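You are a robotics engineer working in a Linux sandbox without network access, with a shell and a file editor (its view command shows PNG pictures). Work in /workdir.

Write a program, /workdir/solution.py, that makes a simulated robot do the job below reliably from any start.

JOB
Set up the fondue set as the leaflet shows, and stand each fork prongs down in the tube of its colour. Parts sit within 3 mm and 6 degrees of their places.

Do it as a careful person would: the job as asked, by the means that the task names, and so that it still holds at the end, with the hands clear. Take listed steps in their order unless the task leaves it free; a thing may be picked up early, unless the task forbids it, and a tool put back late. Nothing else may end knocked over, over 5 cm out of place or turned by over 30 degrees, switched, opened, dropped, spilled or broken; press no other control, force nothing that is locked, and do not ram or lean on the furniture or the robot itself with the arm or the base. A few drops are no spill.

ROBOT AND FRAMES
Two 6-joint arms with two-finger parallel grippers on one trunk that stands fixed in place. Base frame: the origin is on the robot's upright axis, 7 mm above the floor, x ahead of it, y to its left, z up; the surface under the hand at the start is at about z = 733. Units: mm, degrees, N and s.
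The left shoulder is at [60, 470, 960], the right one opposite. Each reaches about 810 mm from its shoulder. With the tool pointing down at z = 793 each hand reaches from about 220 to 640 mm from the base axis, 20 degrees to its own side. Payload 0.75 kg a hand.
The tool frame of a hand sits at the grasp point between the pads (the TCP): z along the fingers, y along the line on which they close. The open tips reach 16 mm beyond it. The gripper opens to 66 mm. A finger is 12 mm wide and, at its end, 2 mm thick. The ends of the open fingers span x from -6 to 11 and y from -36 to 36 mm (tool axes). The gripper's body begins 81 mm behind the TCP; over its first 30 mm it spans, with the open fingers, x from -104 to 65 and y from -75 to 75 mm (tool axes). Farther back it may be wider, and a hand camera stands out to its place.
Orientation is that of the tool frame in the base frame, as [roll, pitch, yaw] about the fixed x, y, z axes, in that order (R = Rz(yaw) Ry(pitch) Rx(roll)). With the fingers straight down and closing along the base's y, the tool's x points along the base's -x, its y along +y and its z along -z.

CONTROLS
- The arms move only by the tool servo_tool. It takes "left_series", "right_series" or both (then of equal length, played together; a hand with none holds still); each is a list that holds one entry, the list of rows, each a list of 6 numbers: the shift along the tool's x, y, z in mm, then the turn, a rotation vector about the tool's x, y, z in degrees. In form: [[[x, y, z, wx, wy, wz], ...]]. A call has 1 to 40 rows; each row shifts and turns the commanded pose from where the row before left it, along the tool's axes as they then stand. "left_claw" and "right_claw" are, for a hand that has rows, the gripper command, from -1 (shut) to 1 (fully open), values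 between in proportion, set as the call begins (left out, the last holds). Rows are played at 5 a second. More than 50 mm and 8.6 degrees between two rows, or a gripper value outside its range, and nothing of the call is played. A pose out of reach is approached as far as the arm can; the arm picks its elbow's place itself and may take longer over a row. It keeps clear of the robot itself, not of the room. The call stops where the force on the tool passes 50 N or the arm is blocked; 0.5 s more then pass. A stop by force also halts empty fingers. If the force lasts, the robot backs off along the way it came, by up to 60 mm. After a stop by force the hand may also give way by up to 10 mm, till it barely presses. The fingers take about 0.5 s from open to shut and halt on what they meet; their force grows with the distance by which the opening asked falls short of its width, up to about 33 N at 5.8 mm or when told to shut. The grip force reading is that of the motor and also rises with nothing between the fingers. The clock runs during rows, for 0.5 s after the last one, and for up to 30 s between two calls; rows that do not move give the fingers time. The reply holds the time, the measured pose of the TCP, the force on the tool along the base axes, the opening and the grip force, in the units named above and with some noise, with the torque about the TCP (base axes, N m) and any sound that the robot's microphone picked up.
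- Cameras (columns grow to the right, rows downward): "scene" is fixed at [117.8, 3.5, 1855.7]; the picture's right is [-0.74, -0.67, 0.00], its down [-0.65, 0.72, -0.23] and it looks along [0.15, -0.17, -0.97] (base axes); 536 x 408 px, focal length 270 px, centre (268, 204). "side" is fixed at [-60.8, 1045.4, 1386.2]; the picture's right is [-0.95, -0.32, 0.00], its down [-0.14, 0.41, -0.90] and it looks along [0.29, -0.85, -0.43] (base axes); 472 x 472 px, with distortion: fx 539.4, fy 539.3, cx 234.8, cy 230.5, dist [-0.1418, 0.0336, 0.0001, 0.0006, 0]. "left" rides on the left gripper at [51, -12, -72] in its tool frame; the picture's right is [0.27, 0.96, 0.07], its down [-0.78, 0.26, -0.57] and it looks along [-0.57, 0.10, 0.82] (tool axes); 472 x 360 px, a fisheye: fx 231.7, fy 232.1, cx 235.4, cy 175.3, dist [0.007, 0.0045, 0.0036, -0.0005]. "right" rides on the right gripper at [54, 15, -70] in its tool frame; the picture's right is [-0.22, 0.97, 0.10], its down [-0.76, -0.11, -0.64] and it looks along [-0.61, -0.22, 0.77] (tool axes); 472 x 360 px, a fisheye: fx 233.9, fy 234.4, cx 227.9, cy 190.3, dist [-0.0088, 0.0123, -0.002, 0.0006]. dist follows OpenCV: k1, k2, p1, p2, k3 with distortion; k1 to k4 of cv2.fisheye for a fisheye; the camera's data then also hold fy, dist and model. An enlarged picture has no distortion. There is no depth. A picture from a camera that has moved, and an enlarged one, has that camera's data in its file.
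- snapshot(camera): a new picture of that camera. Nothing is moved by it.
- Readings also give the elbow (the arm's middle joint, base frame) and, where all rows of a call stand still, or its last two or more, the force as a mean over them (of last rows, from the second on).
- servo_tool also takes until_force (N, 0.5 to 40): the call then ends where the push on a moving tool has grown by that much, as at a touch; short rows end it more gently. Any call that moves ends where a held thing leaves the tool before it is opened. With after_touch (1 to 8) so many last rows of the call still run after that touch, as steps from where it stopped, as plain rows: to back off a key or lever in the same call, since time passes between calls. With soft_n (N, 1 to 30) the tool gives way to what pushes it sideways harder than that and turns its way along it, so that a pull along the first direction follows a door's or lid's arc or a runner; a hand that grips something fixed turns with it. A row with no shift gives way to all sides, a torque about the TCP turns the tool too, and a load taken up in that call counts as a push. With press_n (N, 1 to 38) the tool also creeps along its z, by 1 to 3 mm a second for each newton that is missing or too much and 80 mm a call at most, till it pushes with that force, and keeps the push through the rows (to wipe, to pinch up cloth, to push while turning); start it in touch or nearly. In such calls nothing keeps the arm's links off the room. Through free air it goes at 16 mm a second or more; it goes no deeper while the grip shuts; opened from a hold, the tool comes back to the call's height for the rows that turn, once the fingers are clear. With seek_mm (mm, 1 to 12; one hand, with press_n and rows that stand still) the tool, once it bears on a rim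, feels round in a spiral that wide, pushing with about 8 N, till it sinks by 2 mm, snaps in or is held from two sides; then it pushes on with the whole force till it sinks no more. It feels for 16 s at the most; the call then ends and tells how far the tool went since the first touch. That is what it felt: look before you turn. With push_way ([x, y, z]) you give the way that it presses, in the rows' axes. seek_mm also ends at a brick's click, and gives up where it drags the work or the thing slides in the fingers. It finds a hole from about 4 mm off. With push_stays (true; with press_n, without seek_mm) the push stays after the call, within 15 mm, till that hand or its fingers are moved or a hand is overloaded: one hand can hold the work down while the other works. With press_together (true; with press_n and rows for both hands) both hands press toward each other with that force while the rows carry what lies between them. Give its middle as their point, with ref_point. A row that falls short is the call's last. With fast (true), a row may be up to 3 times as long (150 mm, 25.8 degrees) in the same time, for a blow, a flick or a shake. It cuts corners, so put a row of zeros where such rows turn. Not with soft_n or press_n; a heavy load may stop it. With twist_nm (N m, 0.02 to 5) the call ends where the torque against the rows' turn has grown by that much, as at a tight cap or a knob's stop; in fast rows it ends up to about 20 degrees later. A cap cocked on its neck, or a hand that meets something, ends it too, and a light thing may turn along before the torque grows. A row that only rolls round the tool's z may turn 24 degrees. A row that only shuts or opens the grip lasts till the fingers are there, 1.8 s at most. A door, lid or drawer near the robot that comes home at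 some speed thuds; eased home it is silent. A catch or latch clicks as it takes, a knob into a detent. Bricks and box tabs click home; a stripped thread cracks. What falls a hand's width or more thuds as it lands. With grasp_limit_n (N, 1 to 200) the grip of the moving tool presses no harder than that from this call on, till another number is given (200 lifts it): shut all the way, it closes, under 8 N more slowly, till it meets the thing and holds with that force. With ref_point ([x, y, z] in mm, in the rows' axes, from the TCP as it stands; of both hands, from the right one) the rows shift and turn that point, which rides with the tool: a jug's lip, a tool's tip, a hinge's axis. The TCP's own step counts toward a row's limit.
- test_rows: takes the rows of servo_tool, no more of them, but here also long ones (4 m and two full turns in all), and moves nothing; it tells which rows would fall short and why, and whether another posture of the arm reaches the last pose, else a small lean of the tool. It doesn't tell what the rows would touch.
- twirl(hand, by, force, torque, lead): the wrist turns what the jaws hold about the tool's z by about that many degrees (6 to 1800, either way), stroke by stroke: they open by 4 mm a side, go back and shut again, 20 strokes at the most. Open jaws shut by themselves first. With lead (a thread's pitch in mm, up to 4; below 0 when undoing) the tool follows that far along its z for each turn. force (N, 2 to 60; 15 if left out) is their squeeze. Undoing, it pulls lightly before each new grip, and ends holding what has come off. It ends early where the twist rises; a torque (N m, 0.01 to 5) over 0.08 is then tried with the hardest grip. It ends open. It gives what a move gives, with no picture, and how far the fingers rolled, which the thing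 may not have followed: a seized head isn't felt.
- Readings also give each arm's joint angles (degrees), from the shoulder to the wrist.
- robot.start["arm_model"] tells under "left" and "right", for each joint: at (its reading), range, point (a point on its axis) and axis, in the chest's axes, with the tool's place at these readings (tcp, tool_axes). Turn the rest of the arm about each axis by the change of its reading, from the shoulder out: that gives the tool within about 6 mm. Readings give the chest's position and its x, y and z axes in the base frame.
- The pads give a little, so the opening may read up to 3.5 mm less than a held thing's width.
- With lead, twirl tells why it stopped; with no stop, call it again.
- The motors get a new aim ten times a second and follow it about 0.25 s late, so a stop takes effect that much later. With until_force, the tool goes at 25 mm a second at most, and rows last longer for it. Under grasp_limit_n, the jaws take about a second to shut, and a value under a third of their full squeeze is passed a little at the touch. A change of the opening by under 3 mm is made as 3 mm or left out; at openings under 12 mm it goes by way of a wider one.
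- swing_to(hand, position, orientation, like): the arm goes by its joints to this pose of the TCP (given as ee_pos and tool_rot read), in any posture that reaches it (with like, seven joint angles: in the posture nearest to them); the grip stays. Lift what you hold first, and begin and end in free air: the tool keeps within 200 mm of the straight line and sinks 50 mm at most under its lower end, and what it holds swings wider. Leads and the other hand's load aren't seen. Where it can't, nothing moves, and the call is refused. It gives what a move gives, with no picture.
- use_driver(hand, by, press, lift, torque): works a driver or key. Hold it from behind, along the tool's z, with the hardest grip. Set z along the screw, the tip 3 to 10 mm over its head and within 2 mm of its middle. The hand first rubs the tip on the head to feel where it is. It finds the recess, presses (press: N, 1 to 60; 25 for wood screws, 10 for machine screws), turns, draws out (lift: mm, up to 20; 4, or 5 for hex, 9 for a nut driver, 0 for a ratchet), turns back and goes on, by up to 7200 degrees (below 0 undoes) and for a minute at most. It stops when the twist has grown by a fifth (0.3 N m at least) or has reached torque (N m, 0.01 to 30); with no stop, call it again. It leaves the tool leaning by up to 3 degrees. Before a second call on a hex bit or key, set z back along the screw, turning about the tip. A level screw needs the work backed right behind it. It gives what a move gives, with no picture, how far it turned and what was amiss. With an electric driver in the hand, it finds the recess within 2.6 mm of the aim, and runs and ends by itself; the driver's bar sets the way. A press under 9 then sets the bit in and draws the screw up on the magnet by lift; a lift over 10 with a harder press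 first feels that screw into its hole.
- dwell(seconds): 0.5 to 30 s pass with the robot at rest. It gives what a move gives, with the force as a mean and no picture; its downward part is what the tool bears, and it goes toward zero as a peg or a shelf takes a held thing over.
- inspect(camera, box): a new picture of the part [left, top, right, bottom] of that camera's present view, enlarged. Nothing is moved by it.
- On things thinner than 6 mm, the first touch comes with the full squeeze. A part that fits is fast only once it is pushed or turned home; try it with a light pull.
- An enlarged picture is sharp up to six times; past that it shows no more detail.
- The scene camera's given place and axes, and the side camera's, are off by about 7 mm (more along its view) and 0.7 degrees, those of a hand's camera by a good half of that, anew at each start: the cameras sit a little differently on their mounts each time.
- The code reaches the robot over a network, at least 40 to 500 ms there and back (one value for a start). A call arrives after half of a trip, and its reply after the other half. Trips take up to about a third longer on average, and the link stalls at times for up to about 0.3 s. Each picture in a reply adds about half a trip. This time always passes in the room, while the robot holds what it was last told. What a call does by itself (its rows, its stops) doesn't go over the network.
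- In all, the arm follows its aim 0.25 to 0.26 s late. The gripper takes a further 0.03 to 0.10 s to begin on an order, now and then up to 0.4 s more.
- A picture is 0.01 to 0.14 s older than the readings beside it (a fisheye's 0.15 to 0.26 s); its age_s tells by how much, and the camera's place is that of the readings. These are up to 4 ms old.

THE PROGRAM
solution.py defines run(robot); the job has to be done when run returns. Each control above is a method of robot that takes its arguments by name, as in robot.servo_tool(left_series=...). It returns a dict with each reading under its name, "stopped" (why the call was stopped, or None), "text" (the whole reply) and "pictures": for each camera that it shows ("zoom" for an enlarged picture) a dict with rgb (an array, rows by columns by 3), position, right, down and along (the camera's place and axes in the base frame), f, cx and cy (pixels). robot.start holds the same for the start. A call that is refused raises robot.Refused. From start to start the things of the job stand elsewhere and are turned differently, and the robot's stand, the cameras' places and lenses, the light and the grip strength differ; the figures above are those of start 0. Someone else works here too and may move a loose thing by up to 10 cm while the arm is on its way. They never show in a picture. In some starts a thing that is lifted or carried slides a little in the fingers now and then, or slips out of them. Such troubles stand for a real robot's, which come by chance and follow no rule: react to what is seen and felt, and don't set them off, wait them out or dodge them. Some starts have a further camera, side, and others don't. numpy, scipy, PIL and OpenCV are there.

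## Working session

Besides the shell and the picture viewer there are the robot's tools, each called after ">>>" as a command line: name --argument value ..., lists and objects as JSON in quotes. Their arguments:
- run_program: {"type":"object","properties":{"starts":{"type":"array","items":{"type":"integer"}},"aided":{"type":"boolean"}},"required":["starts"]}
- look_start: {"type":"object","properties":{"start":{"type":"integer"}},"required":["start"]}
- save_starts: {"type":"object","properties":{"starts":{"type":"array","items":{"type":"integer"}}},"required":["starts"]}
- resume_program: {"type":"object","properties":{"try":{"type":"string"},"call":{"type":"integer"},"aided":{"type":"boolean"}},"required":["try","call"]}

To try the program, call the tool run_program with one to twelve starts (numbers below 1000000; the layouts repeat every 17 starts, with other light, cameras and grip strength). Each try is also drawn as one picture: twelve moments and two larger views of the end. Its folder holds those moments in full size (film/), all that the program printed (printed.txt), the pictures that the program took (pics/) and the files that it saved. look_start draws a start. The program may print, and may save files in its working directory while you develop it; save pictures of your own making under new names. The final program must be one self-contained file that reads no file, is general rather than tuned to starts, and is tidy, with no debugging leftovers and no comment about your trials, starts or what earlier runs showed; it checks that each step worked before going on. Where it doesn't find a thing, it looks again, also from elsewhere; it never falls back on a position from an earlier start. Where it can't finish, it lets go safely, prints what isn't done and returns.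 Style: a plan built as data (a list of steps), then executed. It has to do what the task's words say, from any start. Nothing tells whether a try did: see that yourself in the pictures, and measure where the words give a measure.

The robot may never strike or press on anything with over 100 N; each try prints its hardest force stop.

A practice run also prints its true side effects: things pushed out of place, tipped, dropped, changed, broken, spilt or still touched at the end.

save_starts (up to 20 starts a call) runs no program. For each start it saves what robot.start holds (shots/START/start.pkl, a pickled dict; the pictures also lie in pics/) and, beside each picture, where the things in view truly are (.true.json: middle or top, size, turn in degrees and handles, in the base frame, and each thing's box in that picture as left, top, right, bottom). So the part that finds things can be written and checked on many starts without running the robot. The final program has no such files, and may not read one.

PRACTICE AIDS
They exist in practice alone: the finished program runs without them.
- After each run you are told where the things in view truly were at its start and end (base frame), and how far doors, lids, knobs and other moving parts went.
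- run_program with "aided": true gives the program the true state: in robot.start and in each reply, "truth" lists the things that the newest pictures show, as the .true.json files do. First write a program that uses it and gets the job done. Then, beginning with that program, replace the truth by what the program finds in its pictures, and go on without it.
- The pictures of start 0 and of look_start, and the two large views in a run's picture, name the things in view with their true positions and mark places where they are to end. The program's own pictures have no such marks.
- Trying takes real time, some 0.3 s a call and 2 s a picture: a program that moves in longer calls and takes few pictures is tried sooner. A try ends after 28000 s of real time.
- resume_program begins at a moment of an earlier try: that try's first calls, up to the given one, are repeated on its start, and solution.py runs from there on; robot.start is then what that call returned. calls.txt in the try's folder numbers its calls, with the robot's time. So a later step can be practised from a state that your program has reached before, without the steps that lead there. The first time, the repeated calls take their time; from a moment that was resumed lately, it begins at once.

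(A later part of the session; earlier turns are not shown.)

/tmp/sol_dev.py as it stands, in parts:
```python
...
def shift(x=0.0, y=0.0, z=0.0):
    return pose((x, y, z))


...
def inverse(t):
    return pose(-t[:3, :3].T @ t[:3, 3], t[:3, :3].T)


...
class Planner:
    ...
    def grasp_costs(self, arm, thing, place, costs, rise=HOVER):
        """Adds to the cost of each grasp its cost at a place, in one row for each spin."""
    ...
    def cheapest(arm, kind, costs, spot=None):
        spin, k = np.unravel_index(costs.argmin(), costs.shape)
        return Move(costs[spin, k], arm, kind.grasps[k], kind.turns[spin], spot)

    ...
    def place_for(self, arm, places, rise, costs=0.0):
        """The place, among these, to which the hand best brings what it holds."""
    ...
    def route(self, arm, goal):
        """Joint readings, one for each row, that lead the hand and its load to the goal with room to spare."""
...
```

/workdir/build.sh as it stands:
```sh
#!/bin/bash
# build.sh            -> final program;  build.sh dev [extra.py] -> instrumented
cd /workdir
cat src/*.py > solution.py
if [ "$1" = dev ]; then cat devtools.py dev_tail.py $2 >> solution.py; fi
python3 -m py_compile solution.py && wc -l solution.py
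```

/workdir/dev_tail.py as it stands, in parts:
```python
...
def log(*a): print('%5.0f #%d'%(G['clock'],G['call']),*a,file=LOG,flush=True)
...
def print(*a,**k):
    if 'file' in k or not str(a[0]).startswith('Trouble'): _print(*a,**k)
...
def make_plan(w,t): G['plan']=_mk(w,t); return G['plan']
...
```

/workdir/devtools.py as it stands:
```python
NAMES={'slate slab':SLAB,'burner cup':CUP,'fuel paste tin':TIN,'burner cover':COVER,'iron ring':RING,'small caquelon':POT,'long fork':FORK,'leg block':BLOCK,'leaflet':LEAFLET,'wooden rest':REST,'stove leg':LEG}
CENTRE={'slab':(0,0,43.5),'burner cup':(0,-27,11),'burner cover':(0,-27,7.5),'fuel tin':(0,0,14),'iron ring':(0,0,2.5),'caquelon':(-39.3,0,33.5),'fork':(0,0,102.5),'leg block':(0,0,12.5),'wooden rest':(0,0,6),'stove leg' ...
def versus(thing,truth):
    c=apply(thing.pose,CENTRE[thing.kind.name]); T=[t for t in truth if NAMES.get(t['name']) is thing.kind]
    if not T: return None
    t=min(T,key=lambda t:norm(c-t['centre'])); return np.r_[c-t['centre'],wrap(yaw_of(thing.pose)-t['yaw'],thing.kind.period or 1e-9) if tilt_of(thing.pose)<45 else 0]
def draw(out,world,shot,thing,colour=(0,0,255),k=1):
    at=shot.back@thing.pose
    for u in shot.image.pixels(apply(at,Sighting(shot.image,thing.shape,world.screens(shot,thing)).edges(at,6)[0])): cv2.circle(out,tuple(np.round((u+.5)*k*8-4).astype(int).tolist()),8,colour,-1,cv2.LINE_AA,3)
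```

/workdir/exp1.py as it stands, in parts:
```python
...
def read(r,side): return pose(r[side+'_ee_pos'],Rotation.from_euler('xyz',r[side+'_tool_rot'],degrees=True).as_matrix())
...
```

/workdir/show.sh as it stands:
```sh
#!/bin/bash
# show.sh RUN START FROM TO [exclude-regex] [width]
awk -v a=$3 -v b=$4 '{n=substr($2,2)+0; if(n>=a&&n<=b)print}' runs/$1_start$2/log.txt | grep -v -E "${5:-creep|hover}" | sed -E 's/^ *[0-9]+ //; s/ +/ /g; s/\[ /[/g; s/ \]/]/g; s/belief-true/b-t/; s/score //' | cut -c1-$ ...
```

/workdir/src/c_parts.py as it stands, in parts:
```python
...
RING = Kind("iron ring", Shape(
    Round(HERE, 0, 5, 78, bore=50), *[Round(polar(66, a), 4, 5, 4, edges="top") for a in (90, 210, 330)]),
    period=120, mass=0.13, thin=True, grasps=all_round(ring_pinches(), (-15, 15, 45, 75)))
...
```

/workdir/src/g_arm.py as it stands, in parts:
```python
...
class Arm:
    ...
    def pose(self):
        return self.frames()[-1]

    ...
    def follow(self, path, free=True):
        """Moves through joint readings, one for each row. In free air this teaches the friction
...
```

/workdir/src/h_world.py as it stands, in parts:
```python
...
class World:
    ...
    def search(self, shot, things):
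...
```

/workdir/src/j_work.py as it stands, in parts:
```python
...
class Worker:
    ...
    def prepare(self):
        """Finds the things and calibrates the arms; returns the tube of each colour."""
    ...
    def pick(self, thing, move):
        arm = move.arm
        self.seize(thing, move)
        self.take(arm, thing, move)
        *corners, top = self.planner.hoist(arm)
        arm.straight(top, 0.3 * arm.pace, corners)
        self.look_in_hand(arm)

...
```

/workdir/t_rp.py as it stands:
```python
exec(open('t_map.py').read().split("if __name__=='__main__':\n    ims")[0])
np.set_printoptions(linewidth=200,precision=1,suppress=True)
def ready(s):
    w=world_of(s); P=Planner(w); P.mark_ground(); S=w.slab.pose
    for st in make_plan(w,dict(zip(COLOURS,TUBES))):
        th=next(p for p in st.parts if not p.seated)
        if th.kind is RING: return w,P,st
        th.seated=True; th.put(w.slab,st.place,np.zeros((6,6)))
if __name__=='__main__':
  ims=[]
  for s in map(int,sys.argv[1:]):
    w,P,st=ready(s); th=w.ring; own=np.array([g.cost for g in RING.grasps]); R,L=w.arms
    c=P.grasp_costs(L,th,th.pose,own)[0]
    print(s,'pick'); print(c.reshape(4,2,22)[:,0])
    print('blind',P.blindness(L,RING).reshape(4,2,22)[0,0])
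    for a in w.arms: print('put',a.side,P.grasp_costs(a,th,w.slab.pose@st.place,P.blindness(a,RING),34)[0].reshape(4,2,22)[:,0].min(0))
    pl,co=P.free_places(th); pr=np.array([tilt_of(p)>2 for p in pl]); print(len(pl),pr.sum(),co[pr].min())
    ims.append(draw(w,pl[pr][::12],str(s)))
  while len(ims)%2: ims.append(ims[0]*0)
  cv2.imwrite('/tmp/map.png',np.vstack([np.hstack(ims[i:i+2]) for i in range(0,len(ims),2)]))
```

```bash
cd /workdir && ./show.sh 045 67 340 352 'pic|SHIFT b' 110; echo; ./show.sh 045 61 356 378 'pic|SHIFT b' 110
```

```text
#340 creep err [0.9 -0.7 0.] 0.6 sl 000+-- open 10.6
#341 creep err [0.9 -0.7 0.] 0.6 sl 000+-- open 10.6
#342 creep err [0.2 0.1 -1.5] 1.1 sl 000+-- open 10.6
#343 creep err [1.6 -0.4 -0.7] 0.9 sl 000-++ open 10.6
#344 creep err [0.9 -0.1 -0.5] 1.0 sl 000+-- open 10.6
#344 hover 25.5 [0.9 -0.1 24.2]
#345 creep err [1.1 -0.1 1.9] 1.1 sl 0+0--+ open 10.6
#346 SHIFT slate slab [1. 1. 0. 0.] servo_tool since 345
#346 creep err [2.9 0.7 5.8] 1.2 sl 0+0--+ open 10.6
#347 SHIFT slate slab [-1. -1. 0. 0.] servo_tool since 346
#347 creep err [-0.7 -1. -2.9] 1.7 sl 0+0+00 open 10.6
#348 SHIFT slate slab [0. -1. 0. 0.] servo_tool since 347
#348 creep err [-1. -1.4 -2.5] 0.5 sl ++0-++ open 10.6
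#348 sink [-1. -1.4 0.5]
#350 stove leg tilt 0.4 true [-101.8 -33.1 63.5] yaw 105 tilt 1 b-t [1. 0. -1.6]
#351 stove leg tilt 0.5 true [-101.8 -33.1 63.5] yaw 105 tilt 1 b-t [0.4 -0.5 -1.6]
#351 entered True 0.5 1.1
#352 creep err [-0.4 -1.3 -1.8] 0.4 sl 000--+ open 10.6

#356 creep err [0.5 -1.1 0.9] 0.7 sl 000++- open 10.6
#357 creep err [0.9 -0.2 1.1] 0.6 sl 000+-- open 10.6
#357 hover 25.5 [0.9 -0.2 27.6]
#358 creep err [1. 2.3 0.7] 1.0 sl 0+0+-+ open 10.6
#359 creep err [2.2 1.3 5.] 0.6 sl 0+0-0+ open 10.6
#360 creep err [3.4 1.6 5.2] 0.6 sl 0+000- open 10.6
#361 SHIFT slate slab [-1. 0. 0. 0.] servo_tool since 360
#361 creep err [1.7 0.8 1.3] 0.7 sl 0+00++ open 10.6
#362 SHIFT slate slab [1. 0. 0. 0.] servo_tool since 361
#362 creep err [2.9 1.1 0.3] 0.4 sl 0+00-0 open 10.6
#363 SHIFT slate slab [-1. 0. 0. 0.] servo_tool since 362
#363 creep err [2.1 0.9 1.5] 0.6 sl 0-0++- open 10.6
#364 creep err [1.9 1.1 2.7] 0.7 sl 0+0++- open 10.6
#364 sink [1.9 1.1 3.2]
#366 stove leg tilt 3.5 true [-45.2 67.2 64.5] yaw 78 tilt 3 b-t [1.5 1.3 -3.2]
#368 stove leg tilt 12.6 true [-45.2 67.2 64.5] yaw 78 tilt 3 b-t [-1. 2.1 -0.9]
#368 entered True 4.2 1.1
#369 SHIFT slate slab [-1. -3. 0. -1.] servo_tool since 368
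#369 creep err [1.9 -1.7 0.8] 0.7 sl +-+--+ open 10.6
#370 SHIFT slate slab [-1. 1. 0. 1.] servo_tool since 369
#370 creep err [0.1 -0.6 1.4] 0.4 sl 000+-- open 10.6
#370 hover 2 [0.1 -0.6 3.4]
#371 SHIFT slate slab [1. 1. 0. 0.] servo_tool since 370
#371 creep err [1.4 1. 4.] 1.0 sl 0+0--+ open 10.6
#372 creep err [1.9 1.6 6.4] 1.2 sl 0+0-0+ open 10.6
#373 sink [1.8 1.7 4.2]
#374 SHIFT slate slab [-1. -1. 0. 0.] servo_tool since 373
#374 creep err [0.6 0.5 -0.] 0.3 sl +-0++- open 10.6
#374 hover 3.5 [0.6 0.5 4.2]
#375 creep err [0.9 0.8 2.5] 0.3 sl 0+0-++ open 10.6
#376 creep err [1. 0.9 1.5] 0.3 sl 0+0++- open 10.6
#377 creep err [1. 0.9 1.4] 0.3 sl 0+0++- open 10.6
#378 SHIFT slate slab [0. 1. 0. 0.] servo_tool since 377
#378 creep err [1.2 1.3 3.6] 0.4 sl 0+0++- open 10.6
```

```bash
cd /workdir && ./show.sh 045 66 488 512 'creep|pic' 150; sed -n '506,511p' runs/045_start66/calls.txt | cut -c1-260; cat t_rq.py; cat t_sl.py; python3 t_sl.py | tail -30
```

```text
#489 survey slab 0.59/2619, leaf 0.62/1678, caqu 0.65/1275, ring 0.76/1121, rest 0.58/661, bloc 0.75/526, cove* 0.54/667, cup* 0.47/141, tin* 0.00/0, 
#489 MOVE iron ring left cost 10.9 grasp 107 final real 789
#490 travel left err [2.4 0.5 -1.1] q [-8 35 101 -60 15 -108] open 41.7
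#493 iron ring tilt 0.1 true [-334.2 10.2 14.5] yaw -134 tilt 0 b-t [0. 1.4 -0.4]
#495 hover 13 [-0.3 0.3 12.3]
#498 iron ring tilt 0.2 true [-334.2 10.2 14.5] yaw -134 tilt 0 b-t [0.1 1.4 -0.3]
#500 hover 4 [0.5 0.8 2.8]
#501 sink [-0.7 0.2 -1.]
#502 grip 0 -> 26.0 24.1
#503 straight err [1.1 -0.3 0.5] 0.1 open 26.0
#506 iron ring tilt 1.0 true [-335.3 12.2 58.5] yaw -134 tilt 1 b-t [1.1 1.7 -0.1]
#508 STOPPED [7.8, -4.5, 0.6] [30.0, 56.7, 0.0, 42.9, -8.2, 116.1, -3.7] 0.0
#508 SOUND heard: thud, thud
#508 REGAIN left [0.1 -0.2 0.1 0.5 0.1 -0.5 0. 0. -0.2 -0.2 0.1 -0.2]
#509 SOUND heard: thud, thud, thud
#509 TROUBLE the left arm was stopped (stopped in row 21 (left hand): the held thing left the tool; the commanded pose is now the measured one)
#510 grip 12.0 -> 12.0 0.0
506 740.8 s inspect
507 750.1 s servo_tool
508 755.2 s servo_tool
509 756.0 s swing_to
510 757.4 s servo_tool
511 763.6 s servo_tool
exec(open('t_rp.py').read().split("if __name__=='__main__':\n  ims")[0])
def chain_of(w,P,st):
    th=w.ring; line=''; ex=[]; base=th.local
    for _ in range(4):
        try: m=P.move_for(th,w.slab.pose@st.place,34)
        except Trouble: line+=' NONE'; break
        k=[g is m.grasp for g in RING.grasps].index(True); a=m.arm
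        t1=th.pose@m.spin@m.grasp.at
        a.held=th; th.put(a.hand,inverse(m.grasp.at),np.zeros((6,6))); a.opening=28; q0=a.joints; a.joints=a.joints_for(t1); a.mass=.13; h=P.hoist(a); a.mass=0; a.joints=q0
        tg=m.spot if m.track else P.place_for(a,(m.spot if m.spot is not None else w.slab.pose@st.place)@RING.turns,35); a.held=None
        line+=' %s%.0f %s%d%s [%.1f %.1f]%s'%(a.side[0],m.cost,'T' if m.track else 'DS'[k%44>=22],FAR_LEANS[k%11],'' if len(h)==1 else ' H%.0f'%gap(h[0],h[1])[0],burden(a.joints_for(t1),.13),burden(a.joints_for(tg@m.grasp.at),.13),'' if m.spot is None else ' >P' if tilt_of(m.spot)>2 else ' >F')
        if m.spot is None: break
        th.put(w.table,inverse(w.table.pose)@tg,np.zeros((6,6))); ex.append(tg)
    th.put(w.table,base,np.zeros((6,6)))
    return line,ex
if __name__=='__main__':
  ims=[]
  for s in map(int,sys.argv[2:]):
    w,P,st=ready(s); t0=time.time(); line,ex=chain_of(w,P,st)
    print(s,line,'t%.0f'%(time.time()-t0),flush=True); ims.append(draw(w,ex,str(s)))
  while len(ims)%2: ims.append(ims[0]*0)
  cv2.imwrite(sys.argv[1],np.vstack([np.hstack(ims[i:i+2]) for i in range(0,len(ims),2)]))
import glob,re,collections
N=collections.Counter(); runs=0
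for f in sorted(glob.glob('runs/0[2-4]*_start*/log.txt')):
    if int(f[5:8])<24: continue
    mv=None; runs+=1; last=''
    for l in open(f):
        w=l.split()
        if len(w)<3: continue
        if w[2]=='MOVE': mv=re.sub(r'cost \S+|real.*|\[.*\]|burner |iron |stove |fuel ','',' '.join(w[3:])); tg=None
        if w[2]=='grip' and w[3]=='0' and mv: tg=float(w[0]); N[mv.split()[0] if 'fork' not in mv else 'fork']+=1
        if w[2]=='TROUBLE' and ('left the' in l) and mv: print(f[5:-8],' '.join(mv.split()),'after',last,re.findall(r'row \d+',l))
        if w[2] in('travel','straight','hover','sink','grip'): last=w[2]
print(runs,N)
036_start50 ring right grasp 35 final after grip ['row 11']
038_start46 ring right grasp 115 after grip ['row 9']
038_start46 ring right grasp 126 after grip ['row 10']
038_start46 ring right grasp 29 final after grip ['row 10']
038_start46 ring right grasp 84 final after grip ['row 11']
038_start46 ring left grasp 38 after grip ['row 8']
038_start46 ring left grasp 27 after grip ['row 11']
038_start49 cup left grasp 7 final after grip ['row 8']
040_start46 cover right grasp 11 final after straight ['row 7']
040_start46 cover right grasp 11 final after straight ['row 8']
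040_start46 cover right grasp 11 final after straight ['row 7']
040_start46 cover right grasp 11 final after straight ['row 8']
040_start46 cover right grasp 11 final after straight ['row 8']
040_start46 cover right grasp 11 final after straight ['row 1']
040_start46 cover right grasp 11 final after straight ['row 8']
040_start46 cover right grasp 11 final after straight ['row 8']
040_start50 cover right grasp 8 final after straight ['row 4']
040_start50 cover right grasp 8 final after straight ['row 5']
040_start50 cover right grasp 8 final after straight ['row 7']
040_start50 cover right grasp 8 final after straight ['row 1']
040_start50 cover right grasp 8 final after straight ['row 5']
040_start50 cover right grasp 8 final after straight ['row 1']
040_start50 cover right grasp 8 final after straight ['row 8']
040_start50 cover right grasp 8 final after straight ['row 7']
041_start46 cover right grasp 11 final after grip ['row 8']
041_start46 ring right grasp 126 DRAG after straight ['row 5']
041_start48 cover right grasp 18 final after grip ['row 9']
041_start48 ring left grasp 57 after grip ['row 9']
045_start66 ring left grasp 107 final after straight ['row 21']
135 Counter({'fork': 622, 'leg': 321, 'cover': 236, 'ring': 234, 'caquelon': 141, 'cup': 133, 'tin': 118})
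```

```bash
cd /workdir && cat > t_rd.py <<'E'
import glob,re,sys,pickle,numpy as np
L=(-56, -47, -38, -27, -14, 0, 14, 27, 38, 47, 56)
out=[]
for f in sorted(sum((glob.glob('runs/%s_start*/log.txt'%r) for r in sys.argv[1:]),[])):
    cur=None
    for l in open(f):
        w=l.split()
        m=re.search(r'MOVE iron ring (\w+) cost (\S+) grasp (\d+)',l)
        if m:
            k=int(m[3]); cur=dict(n=f[5:-8].replace('_start','/'),side=m[1][0],lean=L[k%11],flip=k%22//11,tilts=[],st=0) if k%44<22 else None
            if cur: out.append(cur)
        elif 'MOVE ' in l: cur=None
        elif cur and len(w)>3:
            if w[2]=='travel' and cur['st']==0: cur['q0']=np.array(re.search(r'q \[(.*?)\]',l)[1].split(),int)
            if w[2]=='grip' and w[3]=='0': cur.update(st=1,open=float(w[5]),F=float(w[6]),t0=float(w[0]))
            elif w[2]=='grip' and cur['st']: cur['T']=float(w[0])-cur['t0']; cur=None
            elif w[2]=='travel' and cur['st']==1: cur.update(st=2,dur=float(w[0])-last,q1=np.array(re.search(r'q \[(.*?)\]',l)[1].split(),int),o2=float(w[-1]))
            elif w[2:5]==['iron','ring','tilt'] and cur['st']:
                t=re.search(r'yaw \S+ tilt (\S+)',l); cur['tilts'].append(float(w[5]))
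            last=float(w[0])
for c in out:
    if c['st']==2: print(c['n'],c['side'],c['lean'],c['flip'],'F%.0f o%.1f/%.1f'%(c['F'],c['open'],c['o2']),'%.0fs'%c['dur'],'dj6 %d'%(c['q1']-c['q0'])[5],*['%.0f'%t for t in c['tilts'][:2]])
E
python3 t_rd.py '03[8-9]' '04[0-5]' | sort -k3 -n | column -c 200
```

```text
bash: column: command not found
```

```bash
cd /workdir && python3 t_rd.py '03[8-9]' '04[0-5]' | sort -k3 -n | cut -c2- | paste - - -
```

```text
38/27 r -38 0 F32 o25.7/25.7 13s dj6 -173 7 0	38/41 l -38 1 F32 o26.2/26.2 4s dj6 1 3	38/41 l -38 1 F32 o26.9/26.5 2s dj6 1 1
38/45 r -38 1 F33 o25.7/25.7 6s dj6 -47 8 0	38/48 r -38 0 F30 o26.0/26.0 7s dj6 45 7 0	41/42 r -38 1 F33 o26.4/26.4 5s dj6 -31 7 0
41/44 l -38 1 F25 o26.3/26.0 7s dj6 5 6 1	41/45 r -38 1 F32 o25.7/25.7 6s dj6 -50 8 0	41/47 l -38 0 F23 o25.7/25.7 9s dj6 123 0 6
41/47 r -38 1 F23 o25.7/25.7 7s dj6 -85 7 0	41/48 l -38 1 F30 o26.0/26.0 12s dj6 -23 1 10	42/59 r -38 1 F33 o26.2/26.2 6s dj6 -31 7 0
42/62 r -38 1 F26 o26.2/26.2 7s dj6 -13 8 1	42/63 r -38 1 F33 o25.7/25.7 7s dj6 -85 7 1	45/53 r -38 1 F24 o26.3/25.9 7s dj6 -45 7 0
45/55 l -38 1 F25 o26.2/26.2 6s dj6 -17 0 0	45/59 r -38 1 F33 o26.0/26.0 5s dj6 -31 7 1	45/61 l -38 1 F30 o26.3/26.3 6s dj6 -15 1 0
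45/64 l -38 0 F33 o25.9/25.9 7s dj6 -74 0 7	45/64 r -38 1 F33 o26.3/25.9 6s dj6 -5 8 0	45/65 l -38 1 F33 o25.7/25.7 9s dj6 -26 0 10
45/66 l -38 1 F24 o26.0/26.3 14s dj6 163 7 5	45/69 r -38 0 F32 o25.9/25.9 12s dj6 -162 7 1	42/52 r -27 1 F31 o26.4/25.8 6s dj6 -54 8 1
42/53 r -27 0 F25 o25.9/25.9 10s dj6 15 8 1	38/20 l -14 1 F34 o25.8/25.8 9s dj6 -118 1 6	38/46 l -14 1 F33 o26.0/26.0 6s dj6 56 4 0
38/48 l -14 1 F30 o26.0/26.0 8s dj6 -1 1 0	41/46 l -14 1 F33 o26.0/26.0 6s dj6 56 3 2	42/55 l -14 0 F25 o26.2/25.9 6s dj6 46 1 6
42/60 r -14 0 F21 o25.8/25.8 14s dj6 -199 7 0	42/63 l -14 1 F33 o25.7/25.7 4s dj6 -6 0 6	45/68 l -14 0 F33 o26.2/25.9 9s dj6 92 3 6
38/45 l 0 1 F33 o25.7/25.7 4s dj6 0 0 6	41/42 l 0 0 F33 o26.0/26.0 5s dj6 7 2 6	41/45 l 0 1 F34 o25.7/25.7 5s dj6 -2 1 6
42/52 l 0 0 F31 o24.6/24.6 7s dj6 45 1 6	42/53 l 0 0 F24 o26.3/25.9 10s dj6 91 5 5	42/54 l 0 1 F33 o25.6/25.6 7s dj6 -73 0 6
42/55 r 0 0 F25 o26.2/25.9 6s dj6 -30 9 1	42/56 l 0 1 F31 o25.7/25.7 5s dj6 1 1 6	42/59 l 0 0 F33 o26.2/26.0 5s dj6 8 4 4
42/62 l 0 1 F26 o25.9/25.9 11s dj6 96 0 5	45/53 l 0 0 F24 o26.1/25.9 13s dj6 133 4 6	45/59 l 0 0 F33 o26.2/25.8 6s dj6 10 4 6
45/68 r 0 0 F33 o25.8/25.8 10s dj6 20 7 1	45/69 l 0 1 F32 o26.2/25.9 6s dj6 -33 4 6	38/50 r 27 0 F23 o26.0/26.0 13s dj6 -81 7 0
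41/50 r 27 0 F23 o26.0/26.0 7s dj6 -79 7 0	42/56 r 27 0 F30 o26.4/26.4 6s dj6 -1 7 1	45/67 r 27 0 F29 o25.6/25.6 7s dj6 -80 7 0
38/20 r 38 0 F33 o25.8/26.1 11s dj6 -15 8 4	38/27 l 38 0 F33 o25.7/25.7 7s dj6 -13 1 0	38/41 l 38 0 F32 o26.5/26.5 2s dj6 2 1
38/41 l 38 0 F32 o26.5/26.5 2s dj6 2 2	38/41 l 38 0 F32 o26.7/26.5 4s dj6 1 1	38/49 l 38 1 F25 o26.4/26.0 35s dj6 239 3 0
38/50 l 38 0 F23 o26.1/26.0 8s dj6 -19 2 6	41/41 r 38 0 F32 o26.0/26.0 20s dj6 -204 11 0	41/44 r 38 1 F25 o25.8/25.8 9s dj6 93 11 0
41/46 r 38 1 F33 o26.0/26.0 10s dj6 81 14 1	41/48 r 38 1 F30 o26.0/26.0 10s dj6 61 10 1	41/50 l 38 0 F23 o26.0/26.0 9s dj6 -17 2 7
42/54 r 38 1 F33 o25.8/25.8 12s dj6 14 7 0	42/57 l 38 0 F33 o25.9/25.9 24s dj6 -250 0 1	42/58 r 38 0 F26 o25.9/25.9 21s dj6 -211 11 1
42/60 l 38 0 F21 o26.7/26.5 6s dj6 13 2 5	42/61 l 38 0 F30 o26.3/26.3 6s dj6 -11 1 0	42/61 r 38 1 F30 o26.1/26.1 6s dj6 71 11 2
45/55 r 38 0 F25 o25.9/25.9 21s dj6 -157 8 1	45/57 l 38 0 F33 o25.9/25.9 24s dj6 -250 0 0	45/58 r 38 0 F26 o25.9/25.9 21s dj6 -209 11 0
45/61 r 38 1 F30 o25.9/25.9 7s dj6 83 11 0	45/65 r 38 1 F32 o25.7/25.7 7s dj6 64 11 1	45/67 l 38 0 F29 o26.0/25.8 9s dj6 -17 0 7
```

```bash
cd /workdir && grep -n "MOVE iron" runs/038_start49/log.txt runs/*_start32/log.txt runs/*_start15/log.txt runs/045_start66/log.txt runs/045_start57/log.txt | cut -c1-130; n=$(grep "MOVE iron" runs/038_start49/log.txt | head -1 | awk '{print substr($2,2)}'); ./show.sh 038 49 $((n+10)) $((n+30)) 'creep|slab' 130; cat t_rr.py | head -40
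```

```text
runs/038_start49/log.txt:594:  699 #506 MOVE iron ring left cost 11.3 grasp 107 final real 650
runs/032_start32/log.txt:681:  753 #557 MOVE iron ring left cost 10.2 grasp 114 [369.2   4.2 734.9] real 783
runs/032_start32/log.txt:717:  806 #588 MOVE iron ring right cost 3.5 grasp 29 final real 822
runs/029_start15/log.txt:727:  772 #533 MOVE iron ring left cost 8.2 grasp 106 final real 740
runs/030_start15/log.txt:962: 1126 #759 MOVE iron ring left cost 9.7 grasp 129 final real 1067
runs/045_start66/log.txt:646:  713 #489 MOVE iron ring left cost 10.9 grasp 107 final  real 789
runs/045_start66/log.txt:680:  764 #520 MOVE iron ring left cost 16.1 grasp 115 [402.4 100.4 744.1] DRAG real 860
runs/045_start66/log.txt:710:  827 #546 MOVE iron ring left cost 8.0 grasp 101 final  real 928
runs/045_start57/log.txt:648:  927 #512 MOVE iron ring left cost 9.0 grasp 96 final  real 967
#518 hover 4 [-0.8 -0.8 3.6]
#519 sink [-1. 0.1 -1.5]
#520 grip 0 -> 26.4 25.3
#521 straight err [1.5 1.1 0.6] 0.7 open 26.0
#524 pic 118 iron ring 0.83 len 249 d [1.9 -0.2 -3.1 0.5 -2.8 0.5] 
#524 pic 119 iron ring 0.82 len 421 d [0.1 -0. 0.1 -0. -0.2 -0.] 
#524 iron ring tilt 3.0 true [-337.3 14.1 56.5] yaw -133 tilt 3 b-t [1. 1.4 -0.1]
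#528 travel left err [-0.7 -1.6 3.2] q [-44 44 65 24 38 132] open 26.0
#529 travel right err [0.1 0.4 1.1] q [14 49 62 66 79 12] open 22.8
#532 pic 121 stove leg 0.09 len 63 d [0.1 0. 0. 0. -0.1 0.] MISS
#532 pic 121 stove leg 0.50 len 94 d [0. -0. -0.2 0. 0. 0.] 
#532 pic 121 stove leg 0.17 len 134 d [-0.2 0.2 -0. 0.1 0.2 -0.] MISS
#532 pic 121 iron ring 0.06 len 488 d [-0.5 -0.3 -0.9 -0.2 -0.1 0.1] MISS
#532 iron ring tilt 0.2 true [-45. 1.2 117.5] yaw -119 tilt 15 b-t [1.5 -1.9 19.4]
#534 pic 122 stove leg 0.00 len 0 d [-0. 0. 0. 0. 0. 0.] MISS
#534 pic 123 stove leg 0.00 len 0 d [-0. 0. 0. 0. 0. 0.] MISS
#534 pic 122 stove leg 0.00 len 0 d [-0. -0. 0. 0. 0. 0.] MISS
#534 pic 123 stove leg 0.00 len 0 d [-0. -0. 0. 0. 0. 0.] MISS
#534 pic 122 stove leg 0.00 len 0 d [0. 0. 0. 0. 0. 0.] MISS
#534 pic 123 stove leg 0.00 len 0 d [0. 0. 0. 0. 0. 0.] MISS
#534 pic 122 iron ring 0.39 len 371 d [0.8 -0.9 -9.2 0.9 -1.7 1.4] 
#534 pic 123 iron ring 0.32 len 517 d [-0. -0. -0.2 -0.1 0.3 0.2] MISS
#534 iron ring tilt 1.7 true [-45. 1.2 117.5] yaw -119 tilt 15 b-t [1.8 -0.4 10.3]
exec(open('t_rp.py').read().split("if __name__=='__main__':\n  ims")[0])
for s in map(int,sys.argv[1:]):
    w,P,st=ready(s); th=w.ring; own=np.array([g.cost for g in RING.grasps]); R,L=w.arms
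    picks={a:P.grasp_costs(a,th,th.pose,own)[0] for a in w.arms}
    ends={a:P.grasp_costs(a,th,w.slab.pose@st.place,P.blindness(a,RING),34)[0]+own for a in w.arms}
    print(s,picks[L].reshape(4,2,22)[:,0].min(0))
    for sp in P.spots(th,picks,ends):
        print(sp[:3,3],(inverse(w.slab.pose)@sp)[:2,3],round(yaw_of(sp)),round(tilt_of(sp)),'%.1f %.1f'%(P.grasp_costs(R,th,sp,ends[R])[0].min(),P.grasp_costs(L,th,shift(z=5)@sp,picks[L])[0].min()))
```

```bash
cd /workdir && cat > x_carry.py <<'E'

def experiment(robot):
    k=Worker(robot); tubes=k.prepare(); w=k.world; G['w']=w; st=make_plan(w,tubes)[6]; arm=w.arms[1]; th=w.ring
    own=np.full(len(RING.grasps),np.inf); own[107]=0
    m=k.planner.cheapest(arm,RING,k.planner.grasp_costs(arm,th,th.pose,own))
    k.pick(th,m); home=arm.hand.pose
    place=k.planner.place_for(arm,w.slab.pose@st.place@RING.turns,34)
    goal=shift(z=34)@place@inverse(th.local)
    def tr():
        t=[t for t in G['truth'] if t['name']=='iron ring']
        return (t[0]['centre'],t[0]['tilt']) if t else None
    path=k.planner.route(arm,goal); log('PATH',len(path))
    for rep,n in enumerate((40,40,8)):
        p=path if rep!=1 else path[::-1]
        for i in range(0,len(p),n):
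            arm.follow(p[i:i+n]); robot.snapshot(camera='scene')
            log('CARRY',rep,i,np.round(p[i:i+n][-1]).astype(int),arm.joints-p[i:i+n][-1],tr(),arm.opening,G['reply']['left_wrist_force'])
E
./build.sh dev x_carry.py
```

```text
2640 solution.py
```

>>> run_program --starts '[66,49,32]' --aided true

```text
start 66: the program ran to its end; ended at 135 s after 79 calls; force stops 0; side effects: none; picture: runs/046_start66/film.png
truly, at the start (base frame, mm): slate slab middle [555.0, -44.0, 776.0], turned -91.0 degrees; burner cup middle [342.0, 144.0, 743.0], turned 178.0 degrees; fuel paste tin middle [376.0, -204.0, 746.0], turned 168.0 degrees; burner cover middle [417.0, -18.0, 740.0], turned 172.0 degrees; stove leg middle [404.0, -339.0, 782.0], turned 23.0 degrees; stove leg middle [407.0, -381.0, 782.0], turned 87.0 degrees; stove leg middle [409.0, -422.0, 782.0], turned 108.0 degrees; iron ring middle [571.0, 290.0, 747.0], turned 135.0 degrees; small caquelon middle [603.0, -342.0, 766.0], turned -116.0 degrees; long fork middle [278.0, 357.0, 739.0], turned 98.0 degrees; long fork middle [430.0, 370.0, 739.0], turned 89.0 degrees; long fork middle [390.0, 303.0, 739.0], turned 100.0 degrees; long fork middle [359.0, 326.0, 739.0], turned 99.0 degrees; leg block middle [407.0, -381.0, 745.0], turned -87.0 degrees; wooden rest middle [572.0, 286.0, 738.0], turned -46.0 degrees
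truly, at the end (base frame, mm): slate slab middle [555.0, -44.0, 776.0], turned -91.0 degrees; burner cup middle [342.0, 144.0, 743.0], turned 178.0 degrees; fuel paste tin middle [376.0, -204.0, 746.0], turned 168.0 degrees; burner cover middle [417.0, -18.0, 740.0], turned 172.0 degrees; stove leg middle [404.0, -339.0, 782.0], turned 23.0 degrees; stove leg middle [407.0, -381.0, 782.0], turned 87.0 degrees; stove leg middle [409.0, -422.0, 782.0], turned 108.0 degrees; iron ring middle [426.0, 359.0, 743.0], turned 52.0 degrees; small caquelon middle [603.0, -342.0, 766.0], turned -116.0 degrees; long fork middle [269.0, 356.0, 739.0], turned 105.0 degrees; long fork middle [369.0, 378.0, 739.0], turned 24.0 degrees; long fork middle [385.0, 248.0, 739.0], turned 114.0 degrees; long fork middle [327.0, 312.0, 739.0], turned 81.0 degrees; wooden rest middle [570.0, 285.0, 738.0], turned -46.0 degrees
ach'})")
<run_path>.Trouble: the left arm was stopped (stopped in row 34 (left hand): the held thing left the tool; the commanded pose is now the measured one)

start 49: the program ran to its end; ended at 132 s after 86 calls; force stops 0; side effects: fondue ring is still touched; picture: runs/046_start49/film.png
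truly, at the start (base frame, mm): slate slab middle [555.0, -44.0, 776.0], turned -91.0 degrees; burner cup middle [342.0, 144.0, 743.0], turned 178.0 degrees; fuel paste tin middle [376.0, -204.0, 746.0], turned 168.0 degrees; burner cover middle [417.0, -18.0, 740.0], turned 172.0 degrees; stove leg middle [404.0, -339.0, 782.0], turned 23.0 degrees; stove leg middle [407.0, -381.0, 782.0], turned 87.0 degrees; stove leg middle [409.0, -422.0, 782.0], turned 108.0 degrees; iron ring middle [571.0, 290.0, 747.0], turned 135.0 degrees; small caquelon middle [603.0, -342.0, 766.0], turned -116.0 degrees; long fork middle [278.0, 357.0, 739.0], turned 98.0 degrees; long fork middle [430.0, 370.0, 739.0], turned 89.0 degrees; long fork middle [390.0, 303.0, 739.0], turned 100.0 degrees; long fork middle [359.0, 326.0, 739.0], turned 99.0 degrees; leg block middle [407.0, -381.0, 745.0], turned -87.0 degrees
truly, at the end (base frame, mm): slate slab middle [555.0, -44.0, 776.0], turned -91.0 degrees; burner cup middle [342.0, 144.0, 743.0], turned 178.0 degrees; fuel paste tin middle [376.0, -204.0, 746.0], turned 168.0 degrees; burner cover middle [417.0, -18.0, 740.0], turned 172.0 degrees; stove leg middle [404.0, -339.0, 782.0], turned 23.0 degrees; stove leg middle [407.0, -381.0, 782.0], turned 87.0 degrees; stove leg middle [409.0, -422.0, 782.0], turned 108.0 degrees; iron ring middle [440.0, 354.0, 817.0], turned 13.0 degrees; small caquelon middle [603.0, -342.0, 766.0], turned -116.0 degrees; long fork middle [278.0, 357.0, 739.0], turned 98.0 degrees; long fork middle [430.0, 370.0, 739.0], turned 89.0 degrees; long fork middle [390.0, 303.0, 739.0], turned 100.0 degrees; long fork middle [359.0, 326.0, 739.0], turned 99.0 degrees; wooden rest middle [571.0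, 285.0, 738.0], turned -45.0 degrees
)
                                                                                                  ~~~~~~~~~~^^^^^^^^^^^^^^^^^^^^
KeyError: 'left_wrist_force'

start 32: the program ran to its end; ended at 137 s after 83 calls; force stops 0; side effects: fondue ring is still touched; picture: runs/046_start32/film.png
truly, at the start (base frame, mm): slate slab middle [555.0, -43.0, 776.0], turned -91.0 degrees; burner cup middle [342.0, 144.0, 743.0], turned 178.0 degrees; fuel paste tin middle [376.0, -203.0, 746.0], turned 168.0 degrees; burner cover middle [417.0, -18.0, 740.0], turned 172.0 degrees; stove leg middle [405.0, -338.0, 782.0], turned 23.0 degrees; stove leg middle [407.0, -380.0, 782.0], turned 87.0 degrees; stove leg middle [409.0, -422.0, 782.0], turned 108.0 degrees; iron ring middle [570.0, 290.0, 747.0], turned 135.0 degrees; small caquelon middle [603.0, -341.0, 766.0], turned -116.0 degrees; long fork middle [278.0, 357.0, 739.0], turned 98.0 degrees; long fork middle [429.0, 370.0, 739.0], turned 89.0 degrees; long fork middle [390.0, 303.0, 739.0], turned 100.0 degrees; long fork middle [359.0, 326.0, 739.0], turned 99.0 degrees; leg block middle [407.0, -380.0, 745.0], turned -87.0 degrees
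truly, at the end (base frame, mm): slate slab middle [555.0, -43.0, 776.0], turned -91.0 degrees; burner cup middle [342.0, 144.0, 743.0], turned 178.0 degrees; fuel paste tin middle [376.0, -203.0, 746.0], turned 168.0 degrees; burner cover middle [417.0, -18.0, 740.0], turned 172.0 degrees; stove leg middle [405.0, -338.0, 782.0], turned 23.0 degrees; stove leg middle [407.0, -380.0, 782.0], turned 87.0 degrees; stove leg middle [409.0, -422.0, 782.0], turned 108.0 degrees; iron ring middle [439.0, 354.0, 816.0], turned 12.0 degrees; small caquelon middle [603.0, -341.0, 766.0], turned -116.0 degrees; long fork middle [278.0, 357.0, 739.0], turned 98.0 degrees; long fork middle [429.0, 370.0, 739.0], turned 89.0 degrees; long fork middle [390.0, 303.0, 739.0], turned 100.0 degrees; long fork middle [359.0, 326.0, 739.0], turned 99.0 degrees; wooden rest middle [572.0, 286.0, 738.0], turned -46.0 degrees
)
                                                                                                  ~~~~~~~~~~^^^^^^^^^^^^^^^^^^^^
KeyError: 'left_wrist_force'
```

```bash
cd /workdir && grep -E "grip 0|tilt|STOPPED|PATH" runs/046_start66/log.txt | tail -5 | cut -c1-140; python3 - <<'E'
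s=open('x_carry.py').read()
s=s.replace("(40,40,8)","(5,40,40)").replace("arm.follow(p[i:i+n]); robot.snapshot(camera='scene')","arm.follow(p[i:i+n]); F=G['reply']['left_wrist_force'],G['reply']['left_grip_force']; robot.snapshot(camera='left')").replace("G['reply']['left_wrist_force'])","F)")
open('x_carry.py','w').write(s)
E
./build.sh dev x_carry.py
```

```text
  116 #70    iron ring tilt 0.2 true [-334.2   10.2   14.5] yaw -134 tilt 0 belief-true [-0.3  1.3 -0.5]
  121 #73    grip 0 -> 26.3 24.2
  125 #77    iron ring tilt 2.5 true [-337.2    9.1   53.5] yaw -134 tilt 2 belief-true [ 0.7  1.9 -0.3]
  125 #77 PATH 111
  134 #78 STOPPED [11.0, -1.3, -0.8] [6.9, 42.0, 0.0, 81.7, 31.9, 77.4, 52.8] 0.0
2640 solution.py
```

>>> run_program --starts '[66]' --aided true

```text
start 66: the program ran to its end; ended at 216 s after 138 calls; force stops 0; side effects: fondue ring is still touched; picture: runs/047_start66/film.png
truly, at the start (base frame, mm): slate slab middle [555.0, -44.0, 776.0], turned -91.0 degrees; burner cup middle [342.0, 144.0, 743.0], turned 178.0 degrees; fuel paste tin middle [376.0, -204.0, 746.0], turned 168.0 degrees; burner cover middle [417.0, -18.0, 740.0], turned 172.0 degrees; stove leg middle [404.0, -339.0, 782.0], turned 23.0 degrees; stove leg middle [407.0, -381.0, 782.0], turned 87.0 degrees; stove leg middle [409.0, -422.0, 782.0], turned 108.0 degrees; iron ring middle [571.0, 290.0, 747.0], turned 135.0 degrees; small caquelon middle [603.0, -342.0, 766.0], turned -116.0 degrees; long fork middle [278.0, 357.0, 739.0], turned 98.0 degrees; long fork middle [430.0, 370.0, 739.0], turned 89.0 degrees; long fork middle [390.0, 303.0, 739.0], turned 100.0 degrees; long fork middle [359.0, 326.0, 739.0], turned 99.0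 degrees; leg block middle [407.0, -381.0, 745.0], turned -87.0 degrees; wooden rest middle [572.0, 286.0, 738.0], turned -46.0 degrees
truly, at the end (base frame, mm): slate slab middle [555.0, -44.0, 776.0], turned -91.0 degrees; burner cup middle [342.0, 144.0, 743.0], turned 178.0 degrees; fuel paste tin middle [376.0, -204.0, 746.0], turned 168.0 degrees; burner cover middle [417.0, -18.0, 740.0], turned 172.0 degrees; stove leg middle [404.0, -339.0, 782.0], turned 23.0 degrees; stove leg middle [407.0, -381.0, 782.0], turned 87.0 degrees; stove leg middle [409.0, -422.0, 782.0], turned 108.0 degrees; iron ring middle [556.0, 2.0, 864.0], turned 149.0 degrees; small caquelon middle [603.0, -342.0, 766.0], turned -116.0 degrees; long fork middle [278.0, 357.0, 739.0], turned 98.0 degrees; long fork middle [430.0, 370.0, 739.0], turned 89.0 degrees; long fork middle [390.0, 303.0, 739.0], turned 100.0 degrees; long fork middle [359.0, 326.0, 739.0], turned 99.0 degrees; wooden rest middle [572.0, 286.0, 738.0], turned -46.0 degrees; leaflet middle [890.0, -22.0, 865.0], turned -82.0 degrees
```

```bash
cd /workdir && grep -E "grip 0|CARRY|STOPPED|PATH" runs/047_start66/log.txt | tr -s ' ' | cut -c1-150
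```

```text
 121 #74 grip 0 -> 26.0 24.2
 125 #78 PATH 111
 128 #80 CARRY 0 0 [ -7 32 107 -70 15 -93] [ 0. 0.3 -0.3 -0.5 0. 0.9] ([541.0, 295.0, 789.0], 1) 25.8 ([15.2, -3.5, -14.5], 24.1)
 129 #82 CARRY 0 5 [ -4 30 110 -68 27 -80] [-0. 0. 0.1 0.2 -0.1 -0.4] ([493.0, 301.0, 793.0], 1) 25.8 ([-6.4, -0.7, -4.7], 24.2)
 131 #84 CARRY 0 10 [ -2 31 107 -59 39 -73] [-0.1 0.1 -0. -0.4 -0.1 -0. ] ([464.0, 308.0, 798.0], 1) 25.8 ([-13.0, -1.3, -0.1], 23.9)
 133 #86 CARRY 0 15 [ -2 33 101 -50 51 -68] [-0. 0. 0.1 -0.5 -0.3 0.6] ([445.0, 318.0, 800.0], 1) 25.8 ([-14.6, 0.3, -0.6], 24.6)
 134 #88 CARRY 0 20 [ -3 36 94 -43 62 -62] [-0.2 -0.1 0.2 0.1 -0.4 -0.2] ([433.0, 329.0, 804.0], 1) 25.8 ([-14.3, 2.1, -1.4], 24.8)
 136 #90 CARRY 0 25 [ -5 40 86 -36 73 -56] [-0. -0.2 0.2 -0.2 -0.2 0.3] ([429.0, 340.0, 808.0], 1) 25.8 ([-15.9, 1.4, -0.6], 24.3)
 138 #92 CARRY 0 30 [ -8 44 77 -30 83 -49] [-0. -0.1 -0.1 0.1 0.1 -0.4] ([432.0, 348.0, 812.0], 1) 25.8 ([-18.1, 3.0, -1.9], 24.0)
 140 #94 CARRY 0 35 [-12 48 68 -23 92 -41] [ 0. 0. -0. -0.2 0.1 0.2] ([441.0, 352.0, 815.0], 1) 25.8 ([-20.0, 4.9, -1.4], 24.0)
 142 #96 CARRY 0 40 [-16 52 60 -17 101 -32] [ 0.1 0.2 -0.3 0. 0.3 0.1] ([455.0, 352.0, 820.0], 1) 25.8 ([-11.2, 2.2, -2.5], 24.0)
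 143 #98 CARRY 0 45 [-20 56 52 -10 108 -21] [ 0. 0.2 -0.5 -0.3 0.4 -0.3] ([470.0, 344.0, 823.0], 1) 25.8 ([-24.8, 8.2, -2.4], 23.6)
 145 #100 CARRY 0 50 [-25 58 46 -2 112 -9] [ 0.1 -0.1 0.2 -0. -0.1 -0. ] ([489.0, 333.0, 827.0], 1) 25.8 ([-25.8, 11.4, -2.2], 24.2)
 147 #102 CARRY 0 55 [-30 59 44 6 113 4] [-0. 0.3 -0.5 -0.1 0.4 -0.1] ([506.0, 314.0, 830.0], 1) 25.8 ([-24.7, 13.7, -2.6], 24.3)
 149 #104 CARRY 0 60 [-34 58 45 14 111 17] [-0. -0.2 0.4 -0. -0.1 0.1] ([521.0, 291.0, 834.0], 1) 25.8 ([25.1, -16.4, -9.3], 24.0)
 150 #106 CARRY 0 65 [-38 56 49 21 106 29] [ 0. 0.1 -0.3 0.1 0.2 -0.1] ([535.0, 263.0, 838.0], 1) 25.8 ([23.3, -17.5, -8.7], 23.7)
 152 #108 CARRY 0 70 [-42 52 55 27 98 39] [ 0.1 -0.1 -0. 0.1 0.1 0.2] ([543.0, 232.0, 842.0], 1) 25.8 ([22.5, -18.7, -8.6], 24.0)
 154 #110 CARRY 0 75 [-45 48 62 33 89 49] [-0. 0.1 0. -0.1 -0.1 -0. ] ([547.0, 197.0, 844.0], 1) 25.8 ([18.0, -19.2, -10.2], 24.3)
 156 #112 CARRY 0 80 [-47 44 69 37 79 59] [-0.2 -0.1 0.4 0.4 -0.1 -0.3] ([547.0, 163.0, 849.0], 0) 25.8 ([16.9, -18.2, -9.5], 23.7)
 158 #114 CARRY 0 85 [-48 41 75 41 68 68] [-0. 0.1 -0.2 -0.1 0.2 0.5] ([545.0, 129.0, 852.0], 0) 25.8 ([14.5, -16.5, -9.8], 23.6)
 159 #116 CARRY 0 90 [-48 38 80 44 57 79] [ 0. -0.1 0.4 0.3 -0.2 -0.4] ([540.0, 98.0, 855.0], 0) 25.8 ([13.3, -16.9, -9.0], 23.7)
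 161 #118 CARRY 0 95 [-47 36 82 44 46 93] [-0.2 0. 0.2 0.5 0.2 -0.5] ([534.0, 65.0, 859.0], 0) 25.8 ([11.7, -14.0, -11.3], 24.5)
 163 #120 CARRY 0 100 [-46 38 79 37 37 113] [ 0. -0.1 0.2 0.6 -0.4 -0.5] ([536.0, 33.0, 865.0], 0) 25.8 ([-13.5, 12.2, -1.6], 24.0)
 165 #122 CARRY 0 105 [-44 44 67 27 37 130] [ 0. 0.1 -0.3 0.1 0.3 0. ] ([555.0, 4.0, 865.0], 0) 25.8 ([-16.6, 15.1, -2.7], 23.9)
 166 #124 CARRY 0 110 [-44 44 66 27 37 131] [ 0.1 -0.2 0.3 -0.2 -0.3 0.2] ([556.0, 2.0, 866.0], 0) 25.8 ([-15.7, 15.0, -1.9], 23.8)
 175 #127 CARRY 1 0 [-39 54 51 24 103 33] [ 0.1 0.3 -0.7 -0.7 0.1 0.6] ([538.0, 248.0, 837.0], 1) 25.8 ([-10.7, 9.3, -1.9], 24.1)
 184 #129 CARRY 1 40 [ -6 42 82 -33 77 -53] [-0.1 -0.1 -0.2 -0.2 -0.2 -0. ] ([431.0, 342.0, 810.0], 1) 25.8 ([19.7, -2.9, -10.8], 24.2)
 191 #131 CARRY 1 80 [ -8 35 102 -60 14 -108] [-0. 0. -0.2 0.6 -0.1 -0.8] ([571.0, 290.0, 789.0], 1) 25.8 ([-12.9, 2.5, 3.0], 23.6)
 201 #134 CARRY 2 0 [-12 48 68 -23 92 -41] [ 0. 0.1 -0. -0.4 -0.1 0.4] ([441.0, 351.0, 815.0], 1) 25.8 ([-20.1, 4.6, -1.3], 24.0)
 209 #136 CARRY 2 40 [-45 48 62 33 89 49] [-0. 0.2 -0.5 -0.3 0.5 0.6] ([547.0, 197.0, 844.0], 1) 25.8 ([19.1, -18.2, -9.3], 23.8)
 216 #138 CARRY 2 80 [-44 44 66 27 37 131] [ 0.1 0.2 -0.3 -0.3 0.5 0.3] ([556.0, 2.0, 864.0], 1) 25.8 ([-17.4, 16.1, -1.7], 24.6)
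```

```bash
cd /workdir && grep -E "#(7[0-8]) " runs/046_start66/log.txt | grep -v creep | tr -s ' ' | cut -c1-130 | tail -9; grep -E "#(7[0-8]) " runs/047_start66/log.txt | grep -v creep | tr -s ' ' | cut -c1-130 | tail -8; grep "#506" runs/045_start66/log.txt | tr -s ' '| cut -c1-120; ls runs/046_start66/pics | tail -4;  ls runs/047_start66/pics | sed -n '50,62p'
```

```text
 120 #72 sink [-0.9 -0.4 -1.7]
 121 #73 grip 0 -> 26.3 24.2
 124 #74 straight err [-2.3 1.2 -4.8] 0.9 open 26.0
 125 #77 pic 12 iron ring score 0.81 len 312 d [ 1.2 0.5 -3.1 0.8 -2.4 0.6] 
 125 #77 pic 13 iron ring score 0.84 len 223 d [ 0. -0. -0.1 -0.1 -0. -0. ] 
 125 #77 iron ring tilt 2.5 true [-337.2 9.1 53.5] yaw -134 tilt 2 belief-true [ 0.7 1.9 -0.3]
 125 #77 PATH 111
 134 #78 STOPPED [11.0, -1.3, -0.8] [6.9, 42.0, 0.0, 81.7, 31.9, 77.4, 52.8] 0.0
 134 #78 REGAIN left [ 0. -0.1 0. -0.4 -0.1 0.4 0. 0.1 -0.1 0.3 -0.1 0.3]
 118 #72 hover 4 [ 1. -0.5 4. ]
 119 #73 sink [ 1.3 -1. 0.5]
 121 #74 grip 0 -> 26.0 24.2
 124 #75 straight err [-0. -0.6 -1.1] 0.2 open 25.8
 125 #78 pic 12 iron ring score 0.82 len 319 d [ 1.9 0. -1.7 0.5 -1.1 1. ] 
 125 #78 pic 13 iron ring score 0.83 len 235 d [ 0.1 -0.1 -0.1 -0.1 0.1 -0.1] 
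 125 #78 iron ring tilt 1.1 true [-334.2 10.2 56.5] yaw -134 tilt 1 belief-true [ 0.6 1.7 -0.1]
 125 #78 PATH 111
 741 #506 pic 130 iron ring score 0.80 len 306 d [ 1.3 0.3 -1.4 0.2 -1.2 0.3] 
 741 #506 pic 131 iron ring score 0.83 len 230 d [ 0.1 -0.1 -0.2 -0.1 0.1 -0.1] 
 741 #506 iron ring tilt 1.0 true [-335.3 12.2 58.5] yaw -134 tilt 1 belief-true [ 1.1 1.7 -0.1]
092_zoom.json
092_zoom.png
093_zoom.json
093_zoom.png
062_zoom.png
065_scene.json
065_scene.png
066_zoom.json
066_zoom.png
067_zoom.json
067_zoom.png
068_zoom.json
068_zoom.png
069_zoom.json
069_zoom.png
070_zoom.json
070_zoom.png
```

```bash
cd /workdir && python3 - <<'E'
s=open('x_carry.py').read()
s=s.replace("(5,40,40)","(40,)*12").replace("rep!=1","rep%2==0")
open('x_carry.py','w').write(s)
E
./build.sh dev x_carry.py
```

```text
2640 solution.py
```

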